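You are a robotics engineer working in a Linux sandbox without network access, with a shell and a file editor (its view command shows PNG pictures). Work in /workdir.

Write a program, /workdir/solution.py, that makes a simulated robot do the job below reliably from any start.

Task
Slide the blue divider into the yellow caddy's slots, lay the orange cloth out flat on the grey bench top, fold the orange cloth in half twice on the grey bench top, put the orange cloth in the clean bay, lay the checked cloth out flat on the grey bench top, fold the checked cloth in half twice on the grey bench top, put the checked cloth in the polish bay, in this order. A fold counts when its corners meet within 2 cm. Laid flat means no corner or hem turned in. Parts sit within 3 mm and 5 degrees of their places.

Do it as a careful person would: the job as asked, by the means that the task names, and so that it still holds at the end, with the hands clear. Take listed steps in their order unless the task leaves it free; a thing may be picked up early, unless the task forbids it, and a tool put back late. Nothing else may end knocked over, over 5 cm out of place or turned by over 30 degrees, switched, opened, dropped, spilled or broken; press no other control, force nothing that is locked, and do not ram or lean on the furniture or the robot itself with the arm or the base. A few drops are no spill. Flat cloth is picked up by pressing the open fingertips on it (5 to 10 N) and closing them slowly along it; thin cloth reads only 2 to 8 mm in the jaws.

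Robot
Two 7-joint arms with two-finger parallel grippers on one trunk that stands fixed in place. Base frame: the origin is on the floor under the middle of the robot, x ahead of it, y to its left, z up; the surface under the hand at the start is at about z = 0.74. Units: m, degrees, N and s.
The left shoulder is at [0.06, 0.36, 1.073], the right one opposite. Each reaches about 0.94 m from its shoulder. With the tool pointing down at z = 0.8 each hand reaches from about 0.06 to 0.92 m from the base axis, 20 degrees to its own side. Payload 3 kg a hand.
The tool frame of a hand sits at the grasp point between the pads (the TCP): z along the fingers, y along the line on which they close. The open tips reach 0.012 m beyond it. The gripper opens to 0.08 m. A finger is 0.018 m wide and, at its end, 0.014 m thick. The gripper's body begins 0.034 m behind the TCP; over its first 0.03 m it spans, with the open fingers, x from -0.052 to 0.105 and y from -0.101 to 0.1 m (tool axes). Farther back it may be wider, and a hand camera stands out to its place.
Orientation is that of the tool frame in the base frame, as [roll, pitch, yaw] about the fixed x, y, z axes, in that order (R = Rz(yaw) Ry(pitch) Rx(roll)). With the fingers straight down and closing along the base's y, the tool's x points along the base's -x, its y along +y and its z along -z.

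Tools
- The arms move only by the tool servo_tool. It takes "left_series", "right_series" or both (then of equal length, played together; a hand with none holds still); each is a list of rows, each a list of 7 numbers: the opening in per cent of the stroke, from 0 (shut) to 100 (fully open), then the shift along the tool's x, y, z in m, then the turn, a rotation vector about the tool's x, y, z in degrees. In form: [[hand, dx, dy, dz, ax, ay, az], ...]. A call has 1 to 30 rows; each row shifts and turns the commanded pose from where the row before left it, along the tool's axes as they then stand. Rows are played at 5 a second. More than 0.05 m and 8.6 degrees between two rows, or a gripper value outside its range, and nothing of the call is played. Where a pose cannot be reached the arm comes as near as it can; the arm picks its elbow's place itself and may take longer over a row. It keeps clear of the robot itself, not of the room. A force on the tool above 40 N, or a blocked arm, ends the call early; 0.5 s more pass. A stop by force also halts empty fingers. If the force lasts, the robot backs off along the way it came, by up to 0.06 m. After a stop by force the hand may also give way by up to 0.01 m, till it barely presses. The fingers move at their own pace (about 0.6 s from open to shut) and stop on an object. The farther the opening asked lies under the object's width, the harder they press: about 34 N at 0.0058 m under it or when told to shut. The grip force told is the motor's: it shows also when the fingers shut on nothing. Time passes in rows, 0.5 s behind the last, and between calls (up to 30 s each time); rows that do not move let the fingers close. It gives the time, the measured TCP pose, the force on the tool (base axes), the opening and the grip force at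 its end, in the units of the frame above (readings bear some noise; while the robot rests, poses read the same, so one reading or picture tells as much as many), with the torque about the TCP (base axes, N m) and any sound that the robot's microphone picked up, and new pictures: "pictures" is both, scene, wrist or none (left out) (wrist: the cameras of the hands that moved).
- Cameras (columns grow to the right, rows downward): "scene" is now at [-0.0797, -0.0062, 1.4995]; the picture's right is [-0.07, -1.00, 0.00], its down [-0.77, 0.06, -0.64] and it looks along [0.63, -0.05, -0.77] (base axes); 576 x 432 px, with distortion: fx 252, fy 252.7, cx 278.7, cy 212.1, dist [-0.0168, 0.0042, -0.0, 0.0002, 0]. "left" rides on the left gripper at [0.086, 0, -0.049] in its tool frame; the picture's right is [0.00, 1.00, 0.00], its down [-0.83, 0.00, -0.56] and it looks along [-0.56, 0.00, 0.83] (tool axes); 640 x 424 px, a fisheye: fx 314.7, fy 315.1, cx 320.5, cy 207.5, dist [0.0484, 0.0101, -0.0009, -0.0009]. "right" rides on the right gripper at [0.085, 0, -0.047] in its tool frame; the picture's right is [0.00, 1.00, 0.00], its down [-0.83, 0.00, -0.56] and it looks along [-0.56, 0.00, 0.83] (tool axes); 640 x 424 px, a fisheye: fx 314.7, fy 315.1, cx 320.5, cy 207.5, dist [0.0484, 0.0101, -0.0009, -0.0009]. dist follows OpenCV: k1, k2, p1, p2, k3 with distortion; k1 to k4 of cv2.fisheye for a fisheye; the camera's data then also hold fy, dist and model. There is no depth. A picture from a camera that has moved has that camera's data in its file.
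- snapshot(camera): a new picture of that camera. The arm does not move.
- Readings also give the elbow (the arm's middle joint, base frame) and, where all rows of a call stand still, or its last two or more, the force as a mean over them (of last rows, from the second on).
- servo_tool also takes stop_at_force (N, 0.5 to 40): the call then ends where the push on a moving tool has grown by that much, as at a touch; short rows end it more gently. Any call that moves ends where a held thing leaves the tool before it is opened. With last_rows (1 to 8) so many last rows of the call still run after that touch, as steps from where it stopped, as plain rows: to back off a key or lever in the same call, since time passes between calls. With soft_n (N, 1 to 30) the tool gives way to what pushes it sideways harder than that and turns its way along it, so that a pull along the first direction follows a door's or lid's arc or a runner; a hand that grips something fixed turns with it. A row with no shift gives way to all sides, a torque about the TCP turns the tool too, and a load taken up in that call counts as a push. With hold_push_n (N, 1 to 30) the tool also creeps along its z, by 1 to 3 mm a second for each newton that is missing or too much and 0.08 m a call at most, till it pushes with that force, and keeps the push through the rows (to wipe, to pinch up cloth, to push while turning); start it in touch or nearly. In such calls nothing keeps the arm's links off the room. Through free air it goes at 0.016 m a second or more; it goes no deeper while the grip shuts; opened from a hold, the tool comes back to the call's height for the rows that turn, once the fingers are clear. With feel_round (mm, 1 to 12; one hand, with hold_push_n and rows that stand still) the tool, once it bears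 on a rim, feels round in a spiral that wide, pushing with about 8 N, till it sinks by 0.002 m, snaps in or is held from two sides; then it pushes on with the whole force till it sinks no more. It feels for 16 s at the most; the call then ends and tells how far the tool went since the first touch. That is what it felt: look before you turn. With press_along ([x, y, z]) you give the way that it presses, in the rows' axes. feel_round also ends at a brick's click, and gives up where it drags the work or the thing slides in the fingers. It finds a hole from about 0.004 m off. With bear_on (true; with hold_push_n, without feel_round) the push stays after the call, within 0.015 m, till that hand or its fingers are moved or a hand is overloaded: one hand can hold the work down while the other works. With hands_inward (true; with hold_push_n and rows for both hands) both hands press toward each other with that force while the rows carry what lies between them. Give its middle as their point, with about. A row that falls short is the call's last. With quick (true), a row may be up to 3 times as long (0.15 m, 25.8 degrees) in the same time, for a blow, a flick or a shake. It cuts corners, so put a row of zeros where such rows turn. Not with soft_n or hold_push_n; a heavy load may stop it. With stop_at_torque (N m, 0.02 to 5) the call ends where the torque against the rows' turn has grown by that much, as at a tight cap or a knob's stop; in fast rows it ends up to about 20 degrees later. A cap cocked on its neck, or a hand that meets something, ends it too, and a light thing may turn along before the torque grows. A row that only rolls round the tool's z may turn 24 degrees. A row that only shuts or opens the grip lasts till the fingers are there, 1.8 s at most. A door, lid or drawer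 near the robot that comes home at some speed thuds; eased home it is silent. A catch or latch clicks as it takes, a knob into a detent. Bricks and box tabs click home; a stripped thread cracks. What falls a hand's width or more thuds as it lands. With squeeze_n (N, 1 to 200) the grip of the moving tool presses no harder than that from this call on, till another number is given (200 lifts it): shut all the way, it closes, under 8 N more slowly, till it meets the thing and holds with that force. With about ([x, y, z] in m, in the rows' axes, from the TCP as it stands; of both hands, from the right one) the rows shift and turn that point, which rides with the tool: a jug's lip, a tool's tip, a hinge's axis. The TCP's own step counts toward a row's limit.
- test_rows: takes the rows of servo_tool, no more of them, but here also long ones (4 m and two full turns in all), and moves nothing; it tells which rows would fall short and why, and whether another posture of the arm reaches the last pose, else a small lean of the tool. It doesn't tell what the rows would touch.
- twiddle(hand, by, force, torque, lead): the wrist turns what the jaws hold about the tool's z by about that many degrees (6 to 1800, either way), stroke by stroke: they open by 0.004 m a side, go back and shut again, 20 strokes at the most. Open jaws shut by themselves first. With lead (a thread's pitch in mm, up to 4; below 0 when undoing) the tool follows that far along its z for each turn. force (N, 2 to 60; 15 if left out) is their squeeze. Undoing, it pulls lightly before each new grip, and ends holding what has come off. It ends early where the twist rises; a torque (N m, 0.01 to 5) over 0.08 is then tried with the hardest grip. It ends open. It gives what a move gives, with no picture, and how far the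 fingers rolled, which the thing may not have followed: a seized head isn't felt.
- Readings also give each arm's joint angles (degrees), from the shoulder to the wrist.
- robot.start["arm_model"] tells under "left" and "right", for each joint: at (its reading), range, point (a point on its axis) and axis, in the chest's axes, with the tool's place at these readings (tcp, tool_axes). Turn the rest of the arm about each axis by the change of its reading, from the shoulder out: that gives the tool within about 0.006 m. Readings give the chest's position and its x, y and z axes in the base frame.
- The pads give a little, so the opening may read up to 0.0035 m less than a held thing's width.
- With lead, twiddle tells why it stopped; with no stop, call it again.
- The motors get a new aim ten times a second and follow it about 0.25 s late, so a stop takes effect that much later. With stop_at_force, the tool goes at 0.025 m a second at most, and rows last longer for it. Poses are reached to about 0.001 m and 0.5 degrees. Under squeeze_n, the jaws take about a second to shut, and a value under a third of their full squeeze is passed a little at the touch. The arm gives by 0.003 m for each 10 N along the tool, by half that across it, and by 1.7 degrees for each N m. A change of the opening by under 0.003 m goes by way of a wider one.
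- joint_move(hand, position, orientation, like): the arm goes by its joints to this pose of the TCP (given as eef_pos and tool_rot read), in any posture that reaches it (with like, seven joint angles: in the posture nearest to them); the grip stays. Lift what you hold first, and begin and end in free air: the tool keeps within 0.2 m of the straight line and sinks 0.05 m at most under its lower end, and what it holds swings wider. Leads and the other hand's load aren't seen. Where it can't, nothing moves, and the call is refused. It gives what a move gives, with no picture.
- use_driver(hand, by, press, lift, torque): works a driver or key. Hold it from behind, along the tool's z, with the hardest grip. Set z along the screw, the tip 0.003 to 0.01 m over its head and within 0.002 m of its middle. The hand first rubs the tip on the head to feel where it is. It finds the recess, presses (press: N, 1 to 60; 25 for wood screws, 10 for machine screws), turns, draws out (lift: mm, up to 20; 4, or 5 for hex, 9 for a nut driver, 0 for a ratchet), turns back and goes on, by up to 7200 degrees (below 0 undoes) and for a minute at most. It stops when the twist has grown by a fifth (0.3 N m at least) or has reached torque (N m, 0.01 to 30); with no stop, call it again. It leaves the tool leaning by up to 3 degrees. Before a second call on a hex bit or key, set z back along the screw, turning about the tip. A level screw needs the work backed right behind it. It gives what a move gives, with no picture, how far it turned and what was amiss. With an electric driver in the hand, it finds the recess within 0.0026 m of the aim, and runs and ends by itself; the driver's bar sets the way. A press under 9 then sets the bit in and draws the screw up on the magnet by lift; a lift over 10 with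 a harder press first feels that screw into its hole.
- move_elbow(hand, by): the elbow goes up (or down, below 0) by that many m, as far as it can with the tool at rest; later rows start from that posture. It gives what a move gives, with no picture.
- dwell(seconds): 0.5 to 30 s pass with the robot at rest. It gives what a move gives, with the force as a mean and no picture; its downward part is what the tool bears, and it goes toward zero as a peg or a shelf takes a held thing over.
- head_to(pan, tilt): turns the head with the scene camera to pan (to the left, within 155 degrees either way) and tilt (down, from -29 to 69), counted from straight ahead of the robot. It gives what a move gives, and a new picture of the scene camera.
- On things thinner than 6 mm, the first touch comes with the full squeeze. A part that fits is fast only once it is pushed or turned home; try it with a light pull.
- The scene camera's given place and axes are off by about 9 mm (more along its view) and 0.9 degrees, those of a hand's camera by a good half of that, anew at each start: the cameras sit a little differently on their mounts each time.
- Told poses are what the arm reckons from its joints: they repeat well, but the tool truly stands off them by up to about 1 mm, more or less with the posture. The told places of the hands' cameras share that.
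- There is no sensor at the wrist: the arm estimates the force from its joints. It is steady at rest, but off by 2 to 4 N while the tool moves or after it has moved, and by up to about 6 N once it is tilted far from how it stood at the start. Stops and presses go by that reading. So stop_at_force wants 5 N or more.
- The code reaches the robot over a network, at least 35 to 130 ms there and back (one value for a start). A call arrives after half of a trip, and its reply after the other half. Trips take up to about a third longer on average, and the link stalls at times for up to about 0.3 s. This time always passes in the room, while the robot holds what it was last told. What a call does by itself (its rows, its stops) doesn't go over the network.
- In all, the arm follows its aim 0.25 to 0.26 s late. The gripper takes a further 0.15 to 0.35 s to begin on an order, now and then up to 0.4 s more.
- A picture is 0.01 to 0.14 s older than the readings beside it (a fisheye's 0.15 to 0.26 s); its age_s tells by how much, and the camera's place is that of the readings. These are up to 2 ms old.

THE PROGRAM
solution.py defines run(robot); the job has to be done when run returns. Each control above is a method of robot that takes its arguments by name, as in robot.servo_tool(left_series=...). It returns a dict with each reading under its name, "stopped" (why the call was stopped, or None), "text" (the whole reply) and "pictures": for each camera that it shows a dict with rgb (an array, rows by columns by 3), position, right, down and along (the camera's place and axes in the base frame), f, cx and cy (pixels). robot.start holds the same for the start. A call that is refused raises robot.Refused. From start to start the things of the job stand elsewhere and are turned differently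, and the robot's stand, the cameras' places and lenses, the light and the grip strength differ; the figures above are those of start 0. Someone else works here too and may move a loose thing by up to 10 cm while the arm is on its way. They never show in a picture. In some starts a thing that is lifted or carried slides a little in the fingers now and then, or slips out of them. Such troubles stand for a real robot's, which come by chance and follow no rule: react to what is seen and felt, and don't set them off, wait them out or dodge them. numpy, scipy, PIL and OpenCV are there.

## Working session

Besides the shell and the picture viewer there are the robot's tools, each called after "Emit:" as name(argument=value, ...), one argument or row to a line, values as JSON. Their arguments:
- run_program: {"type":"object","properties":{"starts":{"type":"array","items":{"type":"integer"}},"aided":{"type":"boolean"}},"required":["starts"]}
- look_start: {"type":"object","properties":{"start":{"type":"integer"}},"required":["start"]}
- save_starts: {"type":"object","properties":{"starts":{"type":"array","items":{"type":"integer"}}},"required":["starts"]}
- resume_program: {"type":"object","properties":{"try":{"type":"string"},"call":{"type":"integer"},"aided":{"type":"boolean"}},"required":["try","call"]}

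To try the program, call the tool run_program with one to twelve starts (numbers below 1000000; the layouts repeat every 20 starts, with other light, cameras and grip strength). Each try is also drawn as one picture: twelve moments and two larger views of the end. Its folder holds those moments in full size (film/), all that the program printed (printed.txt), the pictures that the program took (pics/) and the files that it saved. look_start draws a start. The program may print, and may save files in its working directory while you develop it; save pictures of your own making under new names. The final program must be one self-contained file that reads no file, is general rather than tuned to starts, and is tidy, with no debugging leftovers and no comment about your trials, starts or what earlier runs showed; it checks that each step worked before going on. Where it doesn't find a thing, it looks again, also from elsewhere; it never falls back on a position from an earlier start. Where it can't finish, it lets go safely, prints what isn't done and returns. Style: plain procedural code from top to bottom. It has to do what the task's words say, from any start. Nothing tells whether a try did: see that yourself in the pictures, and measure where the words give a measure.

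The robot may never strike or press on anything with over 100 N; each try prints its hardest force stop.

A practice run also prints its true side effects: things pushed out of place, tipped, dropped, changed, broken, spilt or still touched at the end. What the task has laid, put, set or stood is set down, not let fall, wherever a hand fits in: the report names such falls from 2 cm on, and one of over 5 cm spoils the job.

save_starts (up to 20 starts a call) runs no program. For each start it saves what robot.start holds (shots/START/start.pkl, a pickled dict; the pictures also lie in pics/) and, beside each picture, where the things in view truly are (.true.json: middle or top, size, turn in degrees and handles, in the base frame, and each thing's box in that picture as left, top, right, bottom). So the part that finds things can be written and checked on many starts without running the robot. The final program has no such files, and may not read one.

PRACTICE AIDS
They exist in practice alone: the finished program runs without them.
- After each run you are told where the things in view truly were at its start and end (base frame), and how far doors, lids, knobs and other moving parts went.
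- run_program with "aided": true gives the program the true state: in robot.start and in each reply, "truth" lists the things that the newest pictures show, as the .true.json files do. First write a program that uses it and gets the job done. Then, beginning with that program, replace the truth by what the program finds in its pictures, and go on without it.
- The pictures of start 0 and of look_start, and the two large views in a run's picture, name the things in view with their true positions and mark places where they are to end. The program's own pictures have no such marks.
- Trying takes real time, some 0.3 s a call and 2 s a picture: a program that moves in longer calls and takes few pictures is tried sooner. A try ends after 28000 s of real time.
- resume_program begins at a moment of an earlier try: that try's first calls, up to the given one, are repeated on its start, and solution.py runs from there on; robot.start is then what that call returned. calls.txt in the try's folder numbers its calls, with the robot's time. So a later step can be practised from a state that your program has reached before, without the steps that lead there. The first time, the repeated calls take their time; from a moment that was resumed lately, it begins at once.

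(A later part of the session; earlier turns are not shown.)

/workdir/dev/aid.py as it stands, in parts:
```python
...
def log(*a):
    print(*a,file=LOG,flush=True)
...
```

```bash
cd /workdir && grep -h "^pair" runs/062_start125/log.txt | head -3; grep -h "^pair" runs/045_start113/log.txt | head -2; cat > dev/t_p.py <<'EOF'
import sys,re,glob,json,pickle,os,numpy as np
def C(l): return np.array(json.loads(re.search(r'(\[\[.*?\]\])',l).group(1)),float)
R=[]
for run in sys.argv[1].split(','):
 for f in sorted(glob.glob('/workdir/runs/%s_start*/log.txt'%run)):
    L=open(f).read().split('\n'); st=re.search(r'start(\d+)',f).group(1); kind=''
    for i,l in enumerate(L):
        if l.startswith('look'): look=l[4:6]; kind=''
        if l.strip().startswith('seen'): c=C(l); nm=l.split()[1]
        if l.startswith('state'): sh=l.split()[3]
        if l.startswith('pair'): kind='P'; fl='True' in l
        if l.startswith('touch'): tl=l
        if l.startswith('pinch') and kind=='P':
            P=[np.array(json.loads(p))[:2] for p in re.findall(r'[LR] (\[.*?\]) F',tl)]; w=re.findall(r' w([\d.]+)',l)
            if len(P)<2: continue
            D=[np.linalg.norm(c[:,:2]-1000*p,axis=1) for p in P]; k=[d.argmin() for d in D]; d=[int(x.min()) for x in D]
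            nxt=[]
            for m in L[i:i+90]:
                if m.startswith('state'): nxt.append(m.split()[3][1:])
                elif re.match(r'hem \d|turn|pair|slide|FOLD_FIRST|draw',m): nxt.append({'h':'H'+m[4],'t':'T','p':'P','s':'S','F':'F','d':'D'}[m[0]])
            if 'H9' in nxt[:1]: continue
            if max(d)<45 and (k[0]-k[1])%2 and int(look)>3: R.append((max(d),'%s %s/%s %s %s k%s d%s w%s -> %s'%(run,st,look,nm,sh,[int(x) for x in k],d,'/'.join(w),' '.join(nxt[:7]))))
for r in sorted(R):
    if r[0]>26 or '-a' in sys.argv: print(r[1])
EOF
python3 dev/t_p.py 045,062,067,068,069
```

```text
pair score 0.86 fingers False [ 0.404 -0.208] [ 0.512 -0.185] off true [ 4. 24.]
pair score 2.19 fingers False [0.584 0.004] [ 0.526 -0.254] off true [21.  2.]
pair score 2.31 fingers True [ 0.505 -0.144] [ 0.663 -0.01 ] off true [ 4. 42.]
pair score 0.85 fingers False [ 0.455 -0.209] [ 0.489 -0.341] off true [ 6. 52.]
pair score 2.47 fingers False [ 0.555 -0.094] [ 0.605 -0.27 ] off true [4. 5.]
067 136/10 ora 0.83 k[3, 0] d[27, 24] w7.2/4.3 -> .77 H2 .73 S .98 F .18
067 139/19 che 0.41 k[2, 1] d[21, 27] w2.4/2.9 -> .35 P .80 T .85 H2 .72
067 143/41 che 0.38 k[3, 0] d[9, 27] w3.3/3.0 -> .88 H2 .74 S .95 T .93
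069 159/14 che 0.63 k[0, 1] d[18, 27] w1.8/7.0 -> .79 T .77 H2 .51 S .97
045 123/25 che 0.48 k[1, 0] d[28, 7] w7.2/2.2 -> .87 H2
062 128/06 ora 0.45 k[0, 3] d[28, 22] w2.9/2.6 -> .69 P .69 P .60 P .62
067 145/32 che 0.34 k[3, 0] d[9, 28] w7.2/7.9 -> .60 P .92 H0 .84 S .77
069 150/51 che 0.47 k[3, 0] d[28, 19] w1.9/8.3 -> 
045 112/04 ora 0.28 k[2, 1] d[29, 18] w2.6/2.4 -> .92 H2 .76 S .97 H0 .70
045 113/18 ora 0.34 k[0, 1] d[29, 29] w3.4/3.4 -> .32 P .36 P .36 D .29
067 142/45 che 0.44 k[1, 0] d[29, 19] w3.8/2.9 -> .44 T .44 P .84 H2 .78
067 147/17 che 0.45 k[1, 0] d[22, 29] w0.0/3.2 -> .43 D .26 P .36 P .36
069 150/49 che 0.45 k[1, 0] d[29, 21] w3.0/3.1 -> .48 T .47 P
062 132/23 che 0.69 k[3, 0] d[29, 30] w2.3/3.0 -> .75 H0 .66 S .57 P .85
045 116/22 che 0.33 k[1, 0] d[31, 30] w1.9/7.8 -> .71 P .85 H2
045 122/24 che 0.48 k[0, 1] d[31, 29] w3.2/2.2 -> .46 P .89 H2
045 123/13 che 0.43 k[2, 1] d[31, 22] w2.8/2.2 -> .54 P .77 T .76 H2 .78
062 126/14 che 0.70 k[2, 1] d[31, 13] w7.1/1.4 -> .71 P .69 P .77 T .77
062 126/16 che 0.69 k[3, 0] d[31, 21] w2.8/1.8 -> .77 T .77 H2 .80 S .97
068 206/06 che 0.60 k[1, 0] d[31, 22] w3.4/3.0 -> .75 T .75 H0 .40 P .81
045 116/23 che 0.71 k[2, 3] d[32, 30] w2.4/2.7 -> .85 H2
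062 131/13 ora 0.42 k[2, 1] d[32, 32] w2.5/2.2 -> .40 P .41 P .72 P .74
067 145/12 che 0.45 k[3, 0] d[32, 16] w7.9/2.4 -> .82 T .81 H0 .75 S .69
067 146/39 ora 0.68 k[1, 0] d[32, 23] w4.2/2.0 -> .75 P .95 T .96 F .95
045 121/16 che 0.44 k[1, 0] d[33, 24] w2.4/2.2 -> .76 H2 .79 S .96 H0 .74
045 122/11 ora 0.96 k[2, 3] d[33, 33] w2.2/2.2 -> .89 H2 .75 S .98 F .19
062 124/28 che 0.67 k[3, 0] d[33, 32] w2.2/2.2 -> .82 H2 .84 S .97 H0
062 125/29 che 0.45 k[0, 3] d[25, 33] w2.9/2.3 -> 
062 127/25 che 0.67 k[3, 2] d[33, 33] w2.5/2.5 -> .88 H2 .64 P
062 131/23 ora 0.24 k[3, 2] d[33, 22] w3.3/2.4 -> .20 P .28 P .29 P .35
062 132/15 che 0.43 k[3, 2] d[24, 33] w7.6/2.3 -> .21 P .31 P .53 P .59
062 132/17 che 0.21 k[3, 0] d[32, 33] w3.0/2.7 -> .31 P .53 P .59 P .16
062 134/13 che 0.25 k[3, 0] d[29, 33] w3.9/2.5 -> .75 H2 .74 S .97 H0 .69
067 143/14 ora 0.18 k[3, 2] d[7, 33] w8.9/3.0 -> .75 H2 .72 S .96 F .17
067 143/24 che 0.45 k[3, 2] d[22, 33] w2.3/8.6 -> .80 H2 .78 S .96 H0 .71
069 148/13 che 0.47 k[3, 0] d[24, 33] w2.5/3.4 -> .73 H2 .79 S .98 F
069 152/13 che 0.31 k[2, 3] d[33, 32] w3.5/2.4 -> .53 P .62 T .62 H0 .44
069 156/19 che 0.32 k[2, 3] d[25, 33] w3.6/1.6 -> .56 P .65 T .64 H0
062 125/14 che 0.50 k[2, 1] d[18, 34] w3.8/2.3 -> .51 P .60 P .65 P .68
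062 125/18 che 0.68 k[2, 1] d[34, 31] w1.7/2.3 -> .82 H2 .84 S .98 F D
062 126/13 che 0.71 k[3, 0] d[34, 33] w0.0/2.3 -> .70 P .71 P .69 P .77
062 130/24 che 0.50 k[0, 3] d[33, 34] w2.4/2.4 -> .85 H2 .77 S .99 F D
062 131/24 ora 0.20 k[1, 2] d[15, 34] w10.3/4.3 -> .28 P .29 P .35 P .45
068 201/06 che 0.31 k[2, 3] d[34, 22] w8.8/2.3 -> .62 P .68 T .70 P .74
069 155/25 che 0.44 k[3, 0] d[21, 34] w2.2/3.0 -> .76 H2 .75 S .97 F
045 118/17 ora 0.51 k[2, 1] d[19, 35] w3.6/2.5 -> .83 H2 .76 S .97 F .17
062 132/06 ora 0.71 k[3, 0] d[35, 33] w2.3/2.3 -> .88 H2 .78 S .98 F .20
067 142/22 ora 0.24 k[1, 2] d[35, 21] w6.2/2.4 -> .17 P .26 P .28 P .18
045 118/27 ora 0.52 k[3, 2] d[36, 26] w2.4/2.7 -> .82 H0
045 120/21 ora 0.97 k[3, 0] d[36, 36] w1.8/0.0 -> .92 T .91 T .92 T .93
062 124/06 ora 0.57 k[3, 0] d[33, 36] w2.2/2.6 -> .77 H2 .74 S .98 F .18
062 129/18 ora 0.27 k[0, 1] d[36, 27] w5.0/3.8 -> .15 D .21 P .19 P .76
062 133/12 che 0.62 k[2, 1] d[19, 36] w7.0/2.5 -> .86 H2 .77 S .98 T .96
062 135/28 che 0.29 k[2, 3] d[36, 32] w10.8/3.5 -> 
068 209/07 che 0.55 k[3, 0] d[23, 36] w2.7/2.5 -> .86 T .83 H2 .62 S .98
045 113/16 ora 0.30 k[0, 1] d[37, 12] w9.9/2.7 -> .38 P .34 P .32 P .36
062 128/13 ora 0.68 k[0, 1] d[35, 37] w2.4/6.8 -> .81 H0 .75 T .77 H2 .72
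062 126/15 che 0.71 k[2, 1] d[38, 10] w13.3/3.0 -> .69 P .77 T .77 H2 .80
067 145/31 che 0.22 k[3, 0] d[19, 38] w3.8/8.6 -> .34 P .60 P .92 H0 .84
067 146/58 che 0.34 k[2, 1] d[39, 21] w2.4/2.4 -> .71 T .71 P .97 H0 .78
045 112/15 che 0.29 k[3, 0] d[40, 18] w8.6/2.2 -> .47 P .56 P .93 H2 .82
062 127/06 ora 0.42 k[1, 0] d[19, 40] w3.1/8.6 -> .74 H2 .73 S .97 H0 .72
062 133/23 che 0.61 k[2, 1] d[40, 21] w3.5/2.5 -> .77 H2 .78 S .95 T .95
067 146/40 ora 0.75 k[2, 3] d[40, 17] w9.2/2.0 -> .95 T .96 F .95 H0 .74
045 120/07 ora 0.53 k[3, 0] d[42, 25] w2.6/3.2 -> .64 P .81 T .81 H2 .58
062 131/15 ora 0.41 k[3, 0] d[42, 36] w3.2/2.2 -> .72 P .74 H2 .77 S .98
045 120/06 ora 0.45 k[2, 1] d[43, 9] w11.8/3.0 -> .53 P .64 P .81 T .81
067 137/35 ora 0.38 k[3, 2] d[43, 20] w3.7/2.4 -> .77 D .77 D .37 P .72
062 124/14 che 0.43 k[0, 1] d[44, 21] w3.0/6.3 -> .82 T .81 H0 .69 S .62
062 128/07 ora 0.69 k[3, 2] d[44, 26] w5.3/2.4 -> .69 P .60 P .62 P .63
068 207/08 che 0.69 k[1, 0] d[44, 23] w3.0/2.3 -> .61 T .62 P H9 .73 S
```

```bash
cd /workdir && python3 dev/t_first.py 069 154:15 156:22 152:16 157:15 157:23 151:13 150:5 159:16 && cp view/m.png view/m1.png && python3 dev/t_first.py 068 206:8 210:7 207:10 211:12 && python3 -c "
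import cv2,numpy as np
cv2.imwrite('view/m.png',np.vstack([cv2.imread('view/m1.png'),cv2.imread('view/m.png')]))"; sed -n '/^look15/,/^look18/p' runs/069_start154/log.txt | cut -c1-200 | head -24;  sed -n '/^look22/,$p' runs/069_start156/log.txt | cut -c1-200 | head -16; sed -n '/^look08/,/^look10/p' runs/068_start206/log.txt | cut -c1-200 | head -16
```

```text
look15 #197 t=416(1141) elb 0.27 [34, 14, 1, 91, -20, 89, -52]
    seen che [[561, -301, 742], [677, -268, 741], [666, 1, 742], [539, -24, 745]] open 0.63 top 0.764 sides [121, 269, 129, 278]
state checked share 0.64 stalled 0 open 0.63
hems [  7. 105.   1.  87.] [  3. 106.   9.  88.]
try hem 0 off true [61. 54.]
touch #199 t=422(1153) | L [0.693, -0.0286, 0.7552] F[-2.1, 2.0, 5.2] w46.2 | R [0.6981, -0.2591, 0.7561] F[-1.6, 0.5, 5.4] w45.9 elb 0.23 [10, 44, -1, 103, 1, 32, -82]
   STOP call 200 stopped in row 9 (left hand): the held thing left the tool; the commanded pose is now the measured one
pinch #201 t=430(1188) | L [0.693, -0.0286, 0.7552] F[-0.3, -0.1, 6.1] w10.9 | R [0.6997, -0.2596, 0.7566] F[0.0, 0.0, 7.6] w3.4 elb 0.23 [9, 44, 0, 103, 1, 32, -82]
taut 0.244 #204 t=435(1212) | L [0.5808, -0.0075, 1.0226] F[-0.2, -2.5, 1.4] w10.5 | R [0.5807, -0.2511, 1.0216] F[0.5, 3.2, -1.6] w3.4 elb 0.20 [8, 0, 4, 126, 0, 54, -78]
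at edge #206 t=442(1248) | L [0.2566, -0.0086, 0.7939] F[-1.4, -0.5, 1.1] w10.9 | R [0.2567, -0.2483, 0.7938] F[1.1, 1.5, 0.5] w3.4 elb 0.22 [10, 13, 10, 157, 15, 55, -83]
hem 0
   straighten right [18.2, -1.7, 24.5, 110.6, -16.7, 87.9, -44.0]
   straighten right [18.4, -0.2, 24.7, 108.8, -17.2, 88.4, -43.6]
look16 #221 t=463(1304) elb 0.37 [36, 47, 17, 38, -30, 112, -48]
    seen che [[202, -288, 1], [388, -252, 1], [391, -43, 1], [147, -92, 47]] open 0.64 top 0.054 sides [189, 209, 253, 209]
   straighten right [13.5, -1.5, 29.3, 110.3, -16.8, 87.9, -43.9]
   straighten right [13.7, -0.2, 29.5, 108.8, -17.3, 88.4, -43.5]
look17 #239 t=488(1375) elb 0.37 [34, 48, 21, 38, -33, 113, -47]
    seen che [[202, -288, 1], [388, -252, 1], [391, -43, 1], [147, -92, 47]] open 0.64 top 0.054 sides [189, 209, 253, 209]
shed right
   straighten right [34.5, 47.8, 20.7, 38.4, -32.6, 112.6, -47.0]
   SHORT [[0.0, 0.0, 0.075, 0.0, 0.3, 0.1], [0.034, 0.174, 0.327, 0.1, 36.516, 0.2]] stops so far: 1, the hardest at 40 N
shed left
   SHORT [[0.014, 0.369, 0.179, 9.9, 24.1, 0.2], [0.06, 0.215, 0.182, 0.0, 14.77, 0.0]] stops so far: 1, the hardest at 40 N
look22 #262 t=641(1698) elb 0.32 [51, 11, -21, 96, -17, 86, -57]
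    seen che [[497, -303, 755], [668, -305, 741], [650, -37, 741], [479, -52, 742]] open 0.65 top 0.758 sides [172, 269, 172, 252]
state checked share 0.64 stalled 0 open 0.65
hems [18. 83. 21. 99.] [ 11.  88.  12. 103.]
try hem 0 off true [ 4. 25.]
   straighten right [50.9, 11.2, -20.6, 96.0, -16.8, 86.3, -56.9]
touch #266 t=651(1710) | L [0.6243, -0.06, 0.755] F[-1.6, 0.0, 6.3] w45.6 | R [0.6546, -0.2773, 0.7546] F[0.0, -1.0, 5.9] w46.0 elb 0.29 [14, 40, -6, 113, 7, 28, -95]
pinch #267 t=656(1726) | L [0.6265, -0.0599, 0.7555] F[2.4, -0.1, 9.9] w2.4 | R [0.6569, -0.2767, 0.7556] F[1.5, 1.2, 11.1] w6.8 elb 0.29 [14, 40, -5, 113, 7, 27, -95]
taut 0.233 #270 t=662(1756) | L [0.5781, -0.0591, 1.0226] F[0.0, -4.0, 0.1] w2.4 | R [0.5796, -0.2886, 1.0227] F[-0.1, 2.6, 1.0] w4.8 elb 0.24 [13, -1, -6, 127, 0, 53, -83]
at edge #272 t=668(1784) | L [0.3069, -0.0555, 0.7932] F[1.7, -3.5, 4.0] w2.4 | R [0.3067, -0.2848, 0.7923] F[1.5, 0.8, 1.2] w4.4 elb 0.27 [14, 16, -2, 150, 10, 58, -87]
hem 0
look23 #283 t=686(1894) elb 0.41 [34, 48, 9, 37, -26, 110, -55]
    seen che [[433, -134, 1], [343, -294, 1], [285, -292, 1], [234, -92, 4]] open 0.6 top 0.032 sides [184, 58, 206, 203]
   straighten right [16.7, -7.1, 21.8, 116.6, -16.2, 85.4, -48.6]
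   straighten right [15.4, 1.0, 20.8, 107.9, -19.6, 86.1, -50.0]
look24 #301 t=713(1934) elb 0.41 [33, 50, 14, 34, -30, 111, -54]
look08 #68 t=159(693) elb 0.30 [53, 16, -20, 89, -14, 90, -55]
    seen che [[490, -258, 755], [679, -258, 741], [607, 5, 741], [465, 0, 741]] open 0.76 top 0.755 sides [190, 273, 142, 260]
state checked share 0.75 stalled 0 open 0.76
hems [10. 53. 17. 73.] [ 5. 56. 12. 71.]
try hem 0 off true [62. 38.]
   straighten right [53.0, 16.4, -19.8, 88.7, -14.4, 89.6, -54.7]
touch #72 t=167(707) | L [0.6386, -0.0085, 0.755] F[-1.0, -0.5, 2.5] w46.0 | R [0.679, -0.2323, 0.7545] F[0.1, -0.2, 5.9] w45.6 elb 0.25 [16, 43, -4, 106, 5, 31, -92]
pinch #73 t=174(745) | L [0.6398, -0.0093, 0.7553] F[0.1, -0.3, 7.4] w3.8 | R [0.6793, -0.2322, 0.7546] F[-0.3, 0.4, 9.3] w2.3 elb 0.25 [16, 43, -4, 106, 5, 31, -92]
taut 0.243 #76 t=178(773) | L [0.5791, -0.0056, 1.0216] F[-1.3, -2.4, -0.1] w3.8 | R [0.5802, -0.2491, 1.0227] F[1.8, 3.1, 0.4] w2.3 elb 0.20 [16, 0, -3, 126, 0, 54, -78]
at edge #78 t=185(828) | L [0.3082, -0.0065, 0.7912] F[-0.5, 1.1, 1.1] w3.4 | R [0.3093, -0.2458, 0.7895] F[4.4, 2.3, 1.6] w2.3 elb 0.24 [18, 18, 0, 148, 15, 59, -85]
hem 0
look09 #83 t=195(856) elb 0.23 [30, -1, 13, 110, -17, 88, -44]
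    seen che [[392, -241, 741], [283, -244, 563], [290, 28, 562], [381, 33, 741]] open 0.39 top 0.748 sides [209, 272, 201, 274]
state checked share 0.40 stalled 1 open 0.39
score 5.20
pair [0.382 0.028] [ 0.388 -0.24 ] off true [5. 4.]
```

View /workdir/view/m.png

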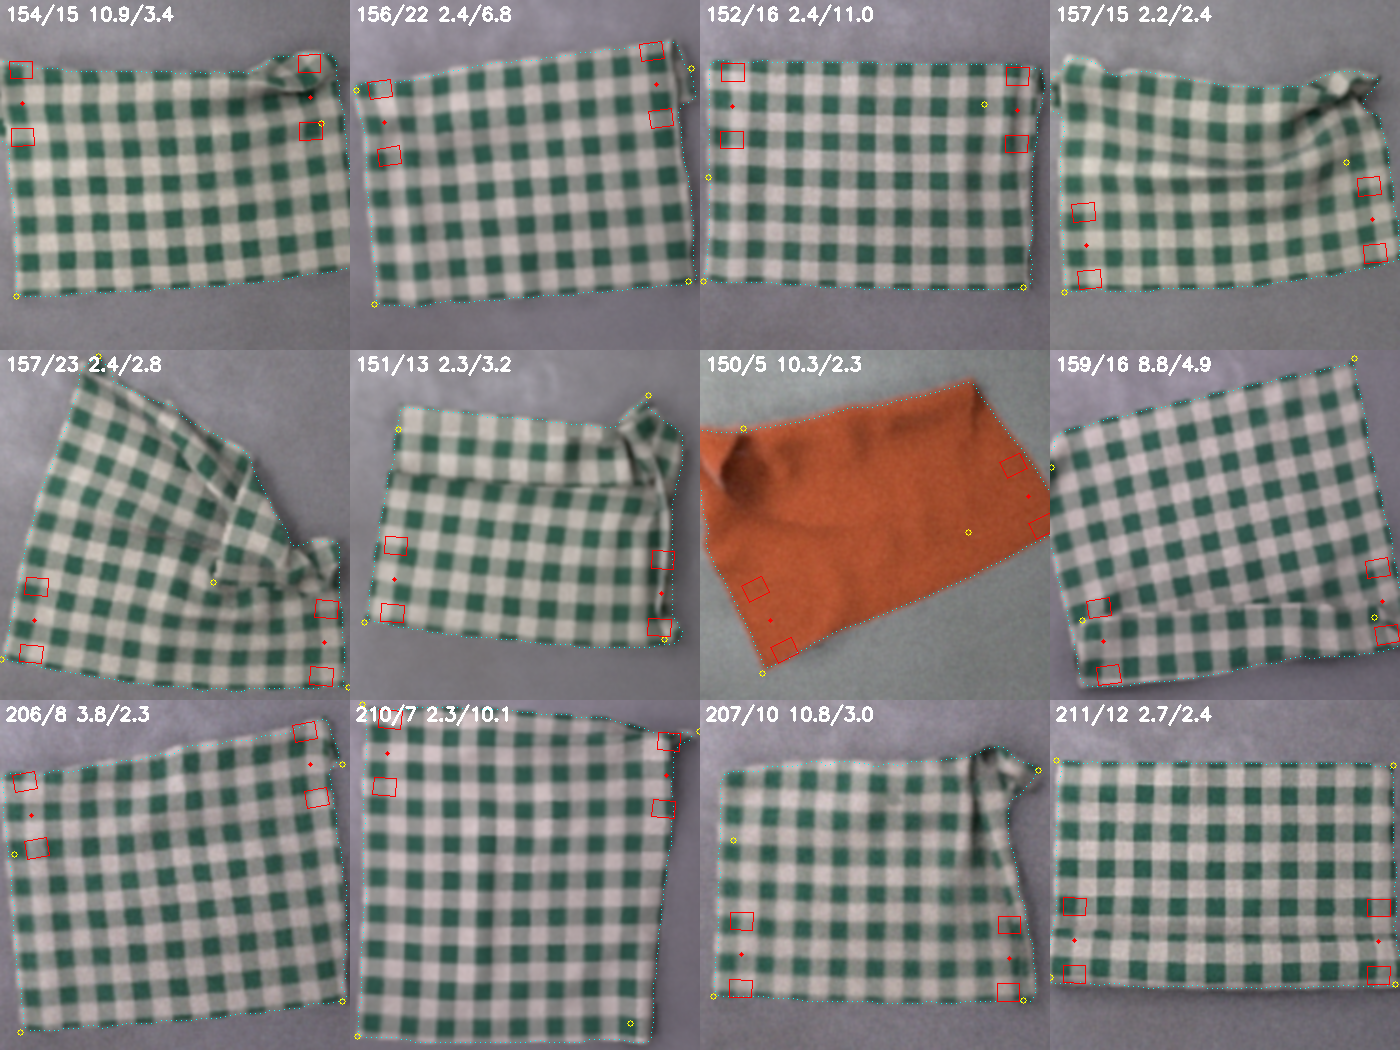

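```bash
cd /workdir && for r in 062 067 068 069; do python3 dev/t_line.py $r; done | grep -oE "<F2[^>]*>" | grep -E "d\[[0-9.]*\][~^*]*d|d\[([6-9]|1[0-9])\]|d\[2" ; cat dev/t_f6.py | head -40
```

```text
<F2~[3.4]d[7] 54:ok24>
<F2[3.7]d[11] 19:BAD89>
<F2[3.2]d[6] 10:ok28>
<F2[3.6]d[12] 10:ok18>
<F2[3.6]d[7] 8:ok24>
<F2[6]d[8] 27:BAD41>
<F2[6]d[2]d[2]d[2] 29:BAD27>
<F2[5.3]d[8] 65:ok22>
<F2~[3.2]d[7] 71:BAD41>
<F2[3.4]d[10] 13:BAD97>
<F2[3.5]d[10] 8:BAD94>
<F2[3.6]d[8] 19:BAD99>
<F2[4.8]d[2]d[2.6]d[3.2] 41:BAD50>
import sys,re,glob,json,numpy as np
def C(l): return np.array(json.loads(re.search(r'(\[\[.*?\]\])',l).group(1)),float)
for run in sys.argv[1].split(','):
  for f in sorted(glob.glob('/workdir/runs/%s_start*/log.txt'%run)):
    L=open(f).read().split('\n'); st=re.search(r'start(\d+)',f).group(1); on=False; S={}
    for i,l in enumerate(L):
        t=l.strip()
        if t.startswith('FOLD_SECOND') and 'True' in t: on=True; S={}; nm=t.split()[1]
        if not on: continue
        if t.startswith('seen') : S['seen']=C(l)
        if t.startswith('touch'):
            P=[np.array(json.loads(x))*1000 for x in re.findall(r'[LR] (\[.*?\])',t)]; S={'L':P[0],'R':P[-1]}
        if t.startswith('pinch'): S.setdefault('w',[]).append(re.findall(r' w([\d.]+)',t)[0])
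        for k in ('gathered','dragged','closed','hang'):
            if t.startswith(k+' '+nm[:3]): S[k]=C(l)
        if t.startswith('FOLDED') and 'hang' in S:
            V=(S['L']-S['R'])[:2]; V/=np.linalg.norm(V); U=np.array([V[1],-V[0]])
            g=S['gathered']; u=(g[:,:2]-S['L'][:2])@U; far=u>0
            def d(k):
                c=S[k][:,:2]-S['L'][:2]; return '%s u %+4.0f %+4.0f v %+3.0f %+3.0f'%(k[:4],(c[far]@U).mean(),(c[~far]@U).mean(),(c[far]@V).mean(),(c[~far]@V).mean())
            h=S['hang']
            print(run,st,nm[:3],S['w'],'|',' | '.join(d(k) for k in ('gathered','dragged','closed')),'| hang %2.0f'%max(np.linalg.norm(a-b) for a in h for b in h),re.search(r'PAIRS \[(.*)\]',l).group(1).split()[-1]); on=False
```

```bash
cd /workdir && cat > dev/t_sq.py <<'EOF'
import sys,re,glob,json,numpy as np
R=[]
for run in sys.argv[1].split(','):
 for f in sorted(glob.glob('/workdir/runs/%s_start*/log.txt'%run)):
    L=open(f).read().split('\n'); st=re.search(r'start(\d+)',f).group(1); prev=None
    for i,l in enumerate(L):
        if l.startswith('look'): look=l[4:6]
        if l.startswith('FOLDED'):
            p=[int(float(x)) for x in re.search(r'PAIRS \[(.*)\]',l).group(1).split()]
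            q=[int(float(x)) for x in re.search(r'quad \[(.*?)\]',l).group(1).split()]
            if p[5]>200: prev=p[1]; continue
            if max(q)>175: continue
            nx=[m for m in L[i+1:i+45] if m.startswith(('STOWED','FOLDED','unfold'))][:1]
            bay=re.search(r'PAIRS \[(.*)\]',nx[0]).group(1).split()[-1] if nx and nx[0].startswith('STOWED') else '-'
            R.append((max(q[1],q[3]),'%s %s/%s %s %s F1 %s F2 %d bay %s'%(run,st,look,q,re.search(r'blunt \d+ stray \d+',l).group(0),prev,p[5],bay)))
for r in sorted(R): print(r[1])
EOF
python3 dev/t_sq.py 067,068,069
```

```text
067 139/14 [137, 139, 137, 139] blunt 4 stray 2 F1 10 F2 10 bay 13.
069 159/08 [134, 137, 138, 139] blunt 4 stray 2 F1 4 F2 9 bay 12.
069 151/24 [135, 140, 139, 140] blunt 4 stray 3 F1 21 F2 28 bay 26.
069 154/12 [135, 140, 139, 140] blunt 6 stray 3 F1 5 F2 14 bay 11.
069 157/10 [134, 137, 138, 140] blunt 5 stray 2 F1 3 F2 10 bay 8.
067 137/54 [133, 137, 143, 141] blunt 9 stray 5 F1 11 F2 24 bay 13.
067 146/65 [134, 139, 148, 141] blunt 13 stray 4 F1 8 F2 22 bay 27.
068 200/11 [137, 140, 136, 141] blunt 5 stray 2 F1 3 F2 8 bay 12.
068 203/12 [135, 141, 141, 141] blunt 5 stray 3 F1 5 F2 12 bay 13.
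068 211/16 [137, 141, 138, 140] blunt 4 stray 2 F1 3 F2 11 bay 13.
069 150/09 [135, 138, 135, 141] blunt 5 stray 2 F1 5 F2 10 bay 9.
069 155/21 [134, 138, 137, 141] blunt 6 stray 3 F1 14 F2 19 bay 17.
069 157/28 [134, 117, 141, 141] blunt 6 stray 4 F1 6 F2 17 bay -
069 157/53 [135, 139, 143, 141] blunt 7 stray 4 F1 5 F2 9 bay 10.
067 136/15 [135, 138, 136, 142] blunt 5 stray 2 F1 11 F2 9 bay 15.
067 136/24 [137, 139, 143, 142] blunt 5 stray 2 F1 4 F2 10 bay 10.
067 137/28 [135, 135, 139, 142] blunt 4 stray 3 F1 5 F2 17 bay 12.
067 138/29 [135, 136, 140, 142] blunt 6 stray 3 F1 3 F2 10 bay 10.
067 140/10 [133, 138, 143, 142] blunt 9 stray 3 F1 4 F2 19 bay 12.
067 141/47 [133, 136, 140, 142] blunt 8 stray 4 F1 7 F2 20 bay 15.
067 144/27 [136, 140, 140, 142] blunt 6 stray 2 F1 25 F2 28 bay 28.
068 202/10 [137, 138, 138, 142] blunt 4 stray 2 F1 4 F2 9 bay 13.
069 148/10 [135, 136, 140, 142] blunt 6 stray 3 F1 5 F2 8 bay 9.
069 149/08 [133, 136, 139, 142] blunt 5 stray 3 F1 5 F2 11 bay 12.
069 152/10 [133, 138, 142, 142] blunt 7 stray 4 F1 3 F2 14 bay 11.
069 155/30 [139, 140, 139, 142] blunt 5 stray 2 F1 12 F2 10 bay 16.
069 156/16 [135, 137, 137, 142] blunt 4 stray 2 F1 14 F2 17 bay 24.
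069 158/08 [134, 136, 140, 142] blunt 8 stray 3 F1 4 F2 16 bay 10.
067 140/20 [138, 143, 141, 142] blunt 6 stray 3 F1 12 F2 23 bay 11.
067 142/39 [133, 135, 142, 143] blunt 10 stray 3 F1 10 F2 21 bay 34.
068 201/14 [133, 140, 141, 143] blunt 4 stray 3 F1 7 F2 17 bay 12.
069 148/18 [137, 141, 140, 143] blunt 5 stray 2 F1 4 F2 10 bay 13.
069 151/09 [134, 134, 137, 143] blunt 6 stray 3 F1 5 F2 17 bay 10.
069 152/27 [139, 140, 138, 143] blunt 4 stray 2 F1 25 F2 31 bay 14.
067 138/38 [135, 139, 141, 144] blunt 7 stray 3 F1 20 F2 10 bay 22.
067 145/08 [134, 138, 141, 144] blunt 9 stray 4 F1 2 F2 24 bay 14.
067 145/42 [138, 139, 139, 144] blunt 6 stray 3 F1 9 F2 10 bay 15.
067 146/56 [133, 136, 138, 144] blunt 12 stray 2 F1 4 F2 18 bay 14.
069 153/08 [132, 137, 140, 144] blunt 8 stray 3 F1 5 F2 14 bay 14.
069 153/16 [138, 138, 145, 144] blunt 5 stray 3 F1 4 F2 9 bay 12.
069 157/27 [136, 140, 141, 144] blunt 6 stray 3 F1 6 F2 18 bay -
067 144/10 [134, 136, 143, 145] blunt 10 stray 2 F1 3 F2 18 bay 12.
068 205/10 [136, 136, 142, 145] blunt 6 stray 3 F1 4 F2 9 bay 14.
067 143/10 [130, 136, 148, 146] blunt 15 stray 7 F1 5 F2 28 bay -
069 158/36 [139, 140, 140, 146] blunt 5 stray 3 F1 7 F2 25 bay 15.
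067 139/56 [135, 136, 149, 147] blunt 17 stray 7 F1 12 F2 34 bay -
067 143/19 [133, 135, 135, 147] blunt 5 stray 3 F1 6 F2 22 bay 17.
067 141/10 [132, 136, 142, 148] blunt 11 stray 8 F1 7 F2 28 bay 29.
067 142/70 [133, 136, 144, 148] blunt 12 stray 3 F1 23 F2 30 bay 24.
067 147/10 [132, 134, 145, 148] blunt 13 stray 4 F1 5 F2 25 bay 15.
067 142/20 [134, 137, 138, 149] blunt 8 stray 4 F1 15 F2 17 bay -
067 147/37 [136, 139, 139, 149] blunt 7 stray 4 F1 11 F2 24 bay -
069 150/40 [132, 140, 146, 149] blunt 8 stray 3 F1 6 F2 16 bay -
069 158/25 [137, 139, 141, 149] blunt 6 stray 4 F1 14 F2 25 bay -
067 141/30 [137, 141, 139, 150] blunt 13 stray 3 F1 10 F2 22 bay -
067 143/32 [136, 133, 135, 150] blunt 8 stray 5 F1 5 F2 28 bay -
069 150/20 [135, 137, 139, 150] blunt 6 stray 3 F1 13 F2 13 bay -
067 142/11 [135, 136, 134, 152] blunt 10 stray 4 F1 15 F2 31 bay -
067 145/27 [133, 137, 157, 153] blunt 25 stray 11 F1 14 F2 41 bay -
067 139/28 [137, 137, 145, 154] blunt 20 stray 8 F1 18 F2 29 bay -
067 147/71 [131, 136, 155, 155] blunt 22 stray 14 F1 14 F2 41 bay -
067 139/41 [135, 135, 143, 157] blunt 17 stray 6 F1 18 F2 34 bay -
067 142/54 [136, 135, 142, 157] blunt 17 stray 12 F1 17 F2 29 bay -
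069 157/41 [134, 140, 149, 169] blunt 25 stray 18 F1 13 F2 50 bay -
067 138/19 [126, 172, 167, 128] blunt 31 stray 28 F1 3 F2 89 bay -
069 157/19 [130, 174, 172, 129] blunt 32 stray 29 F1 18 F2 99 bay -
```

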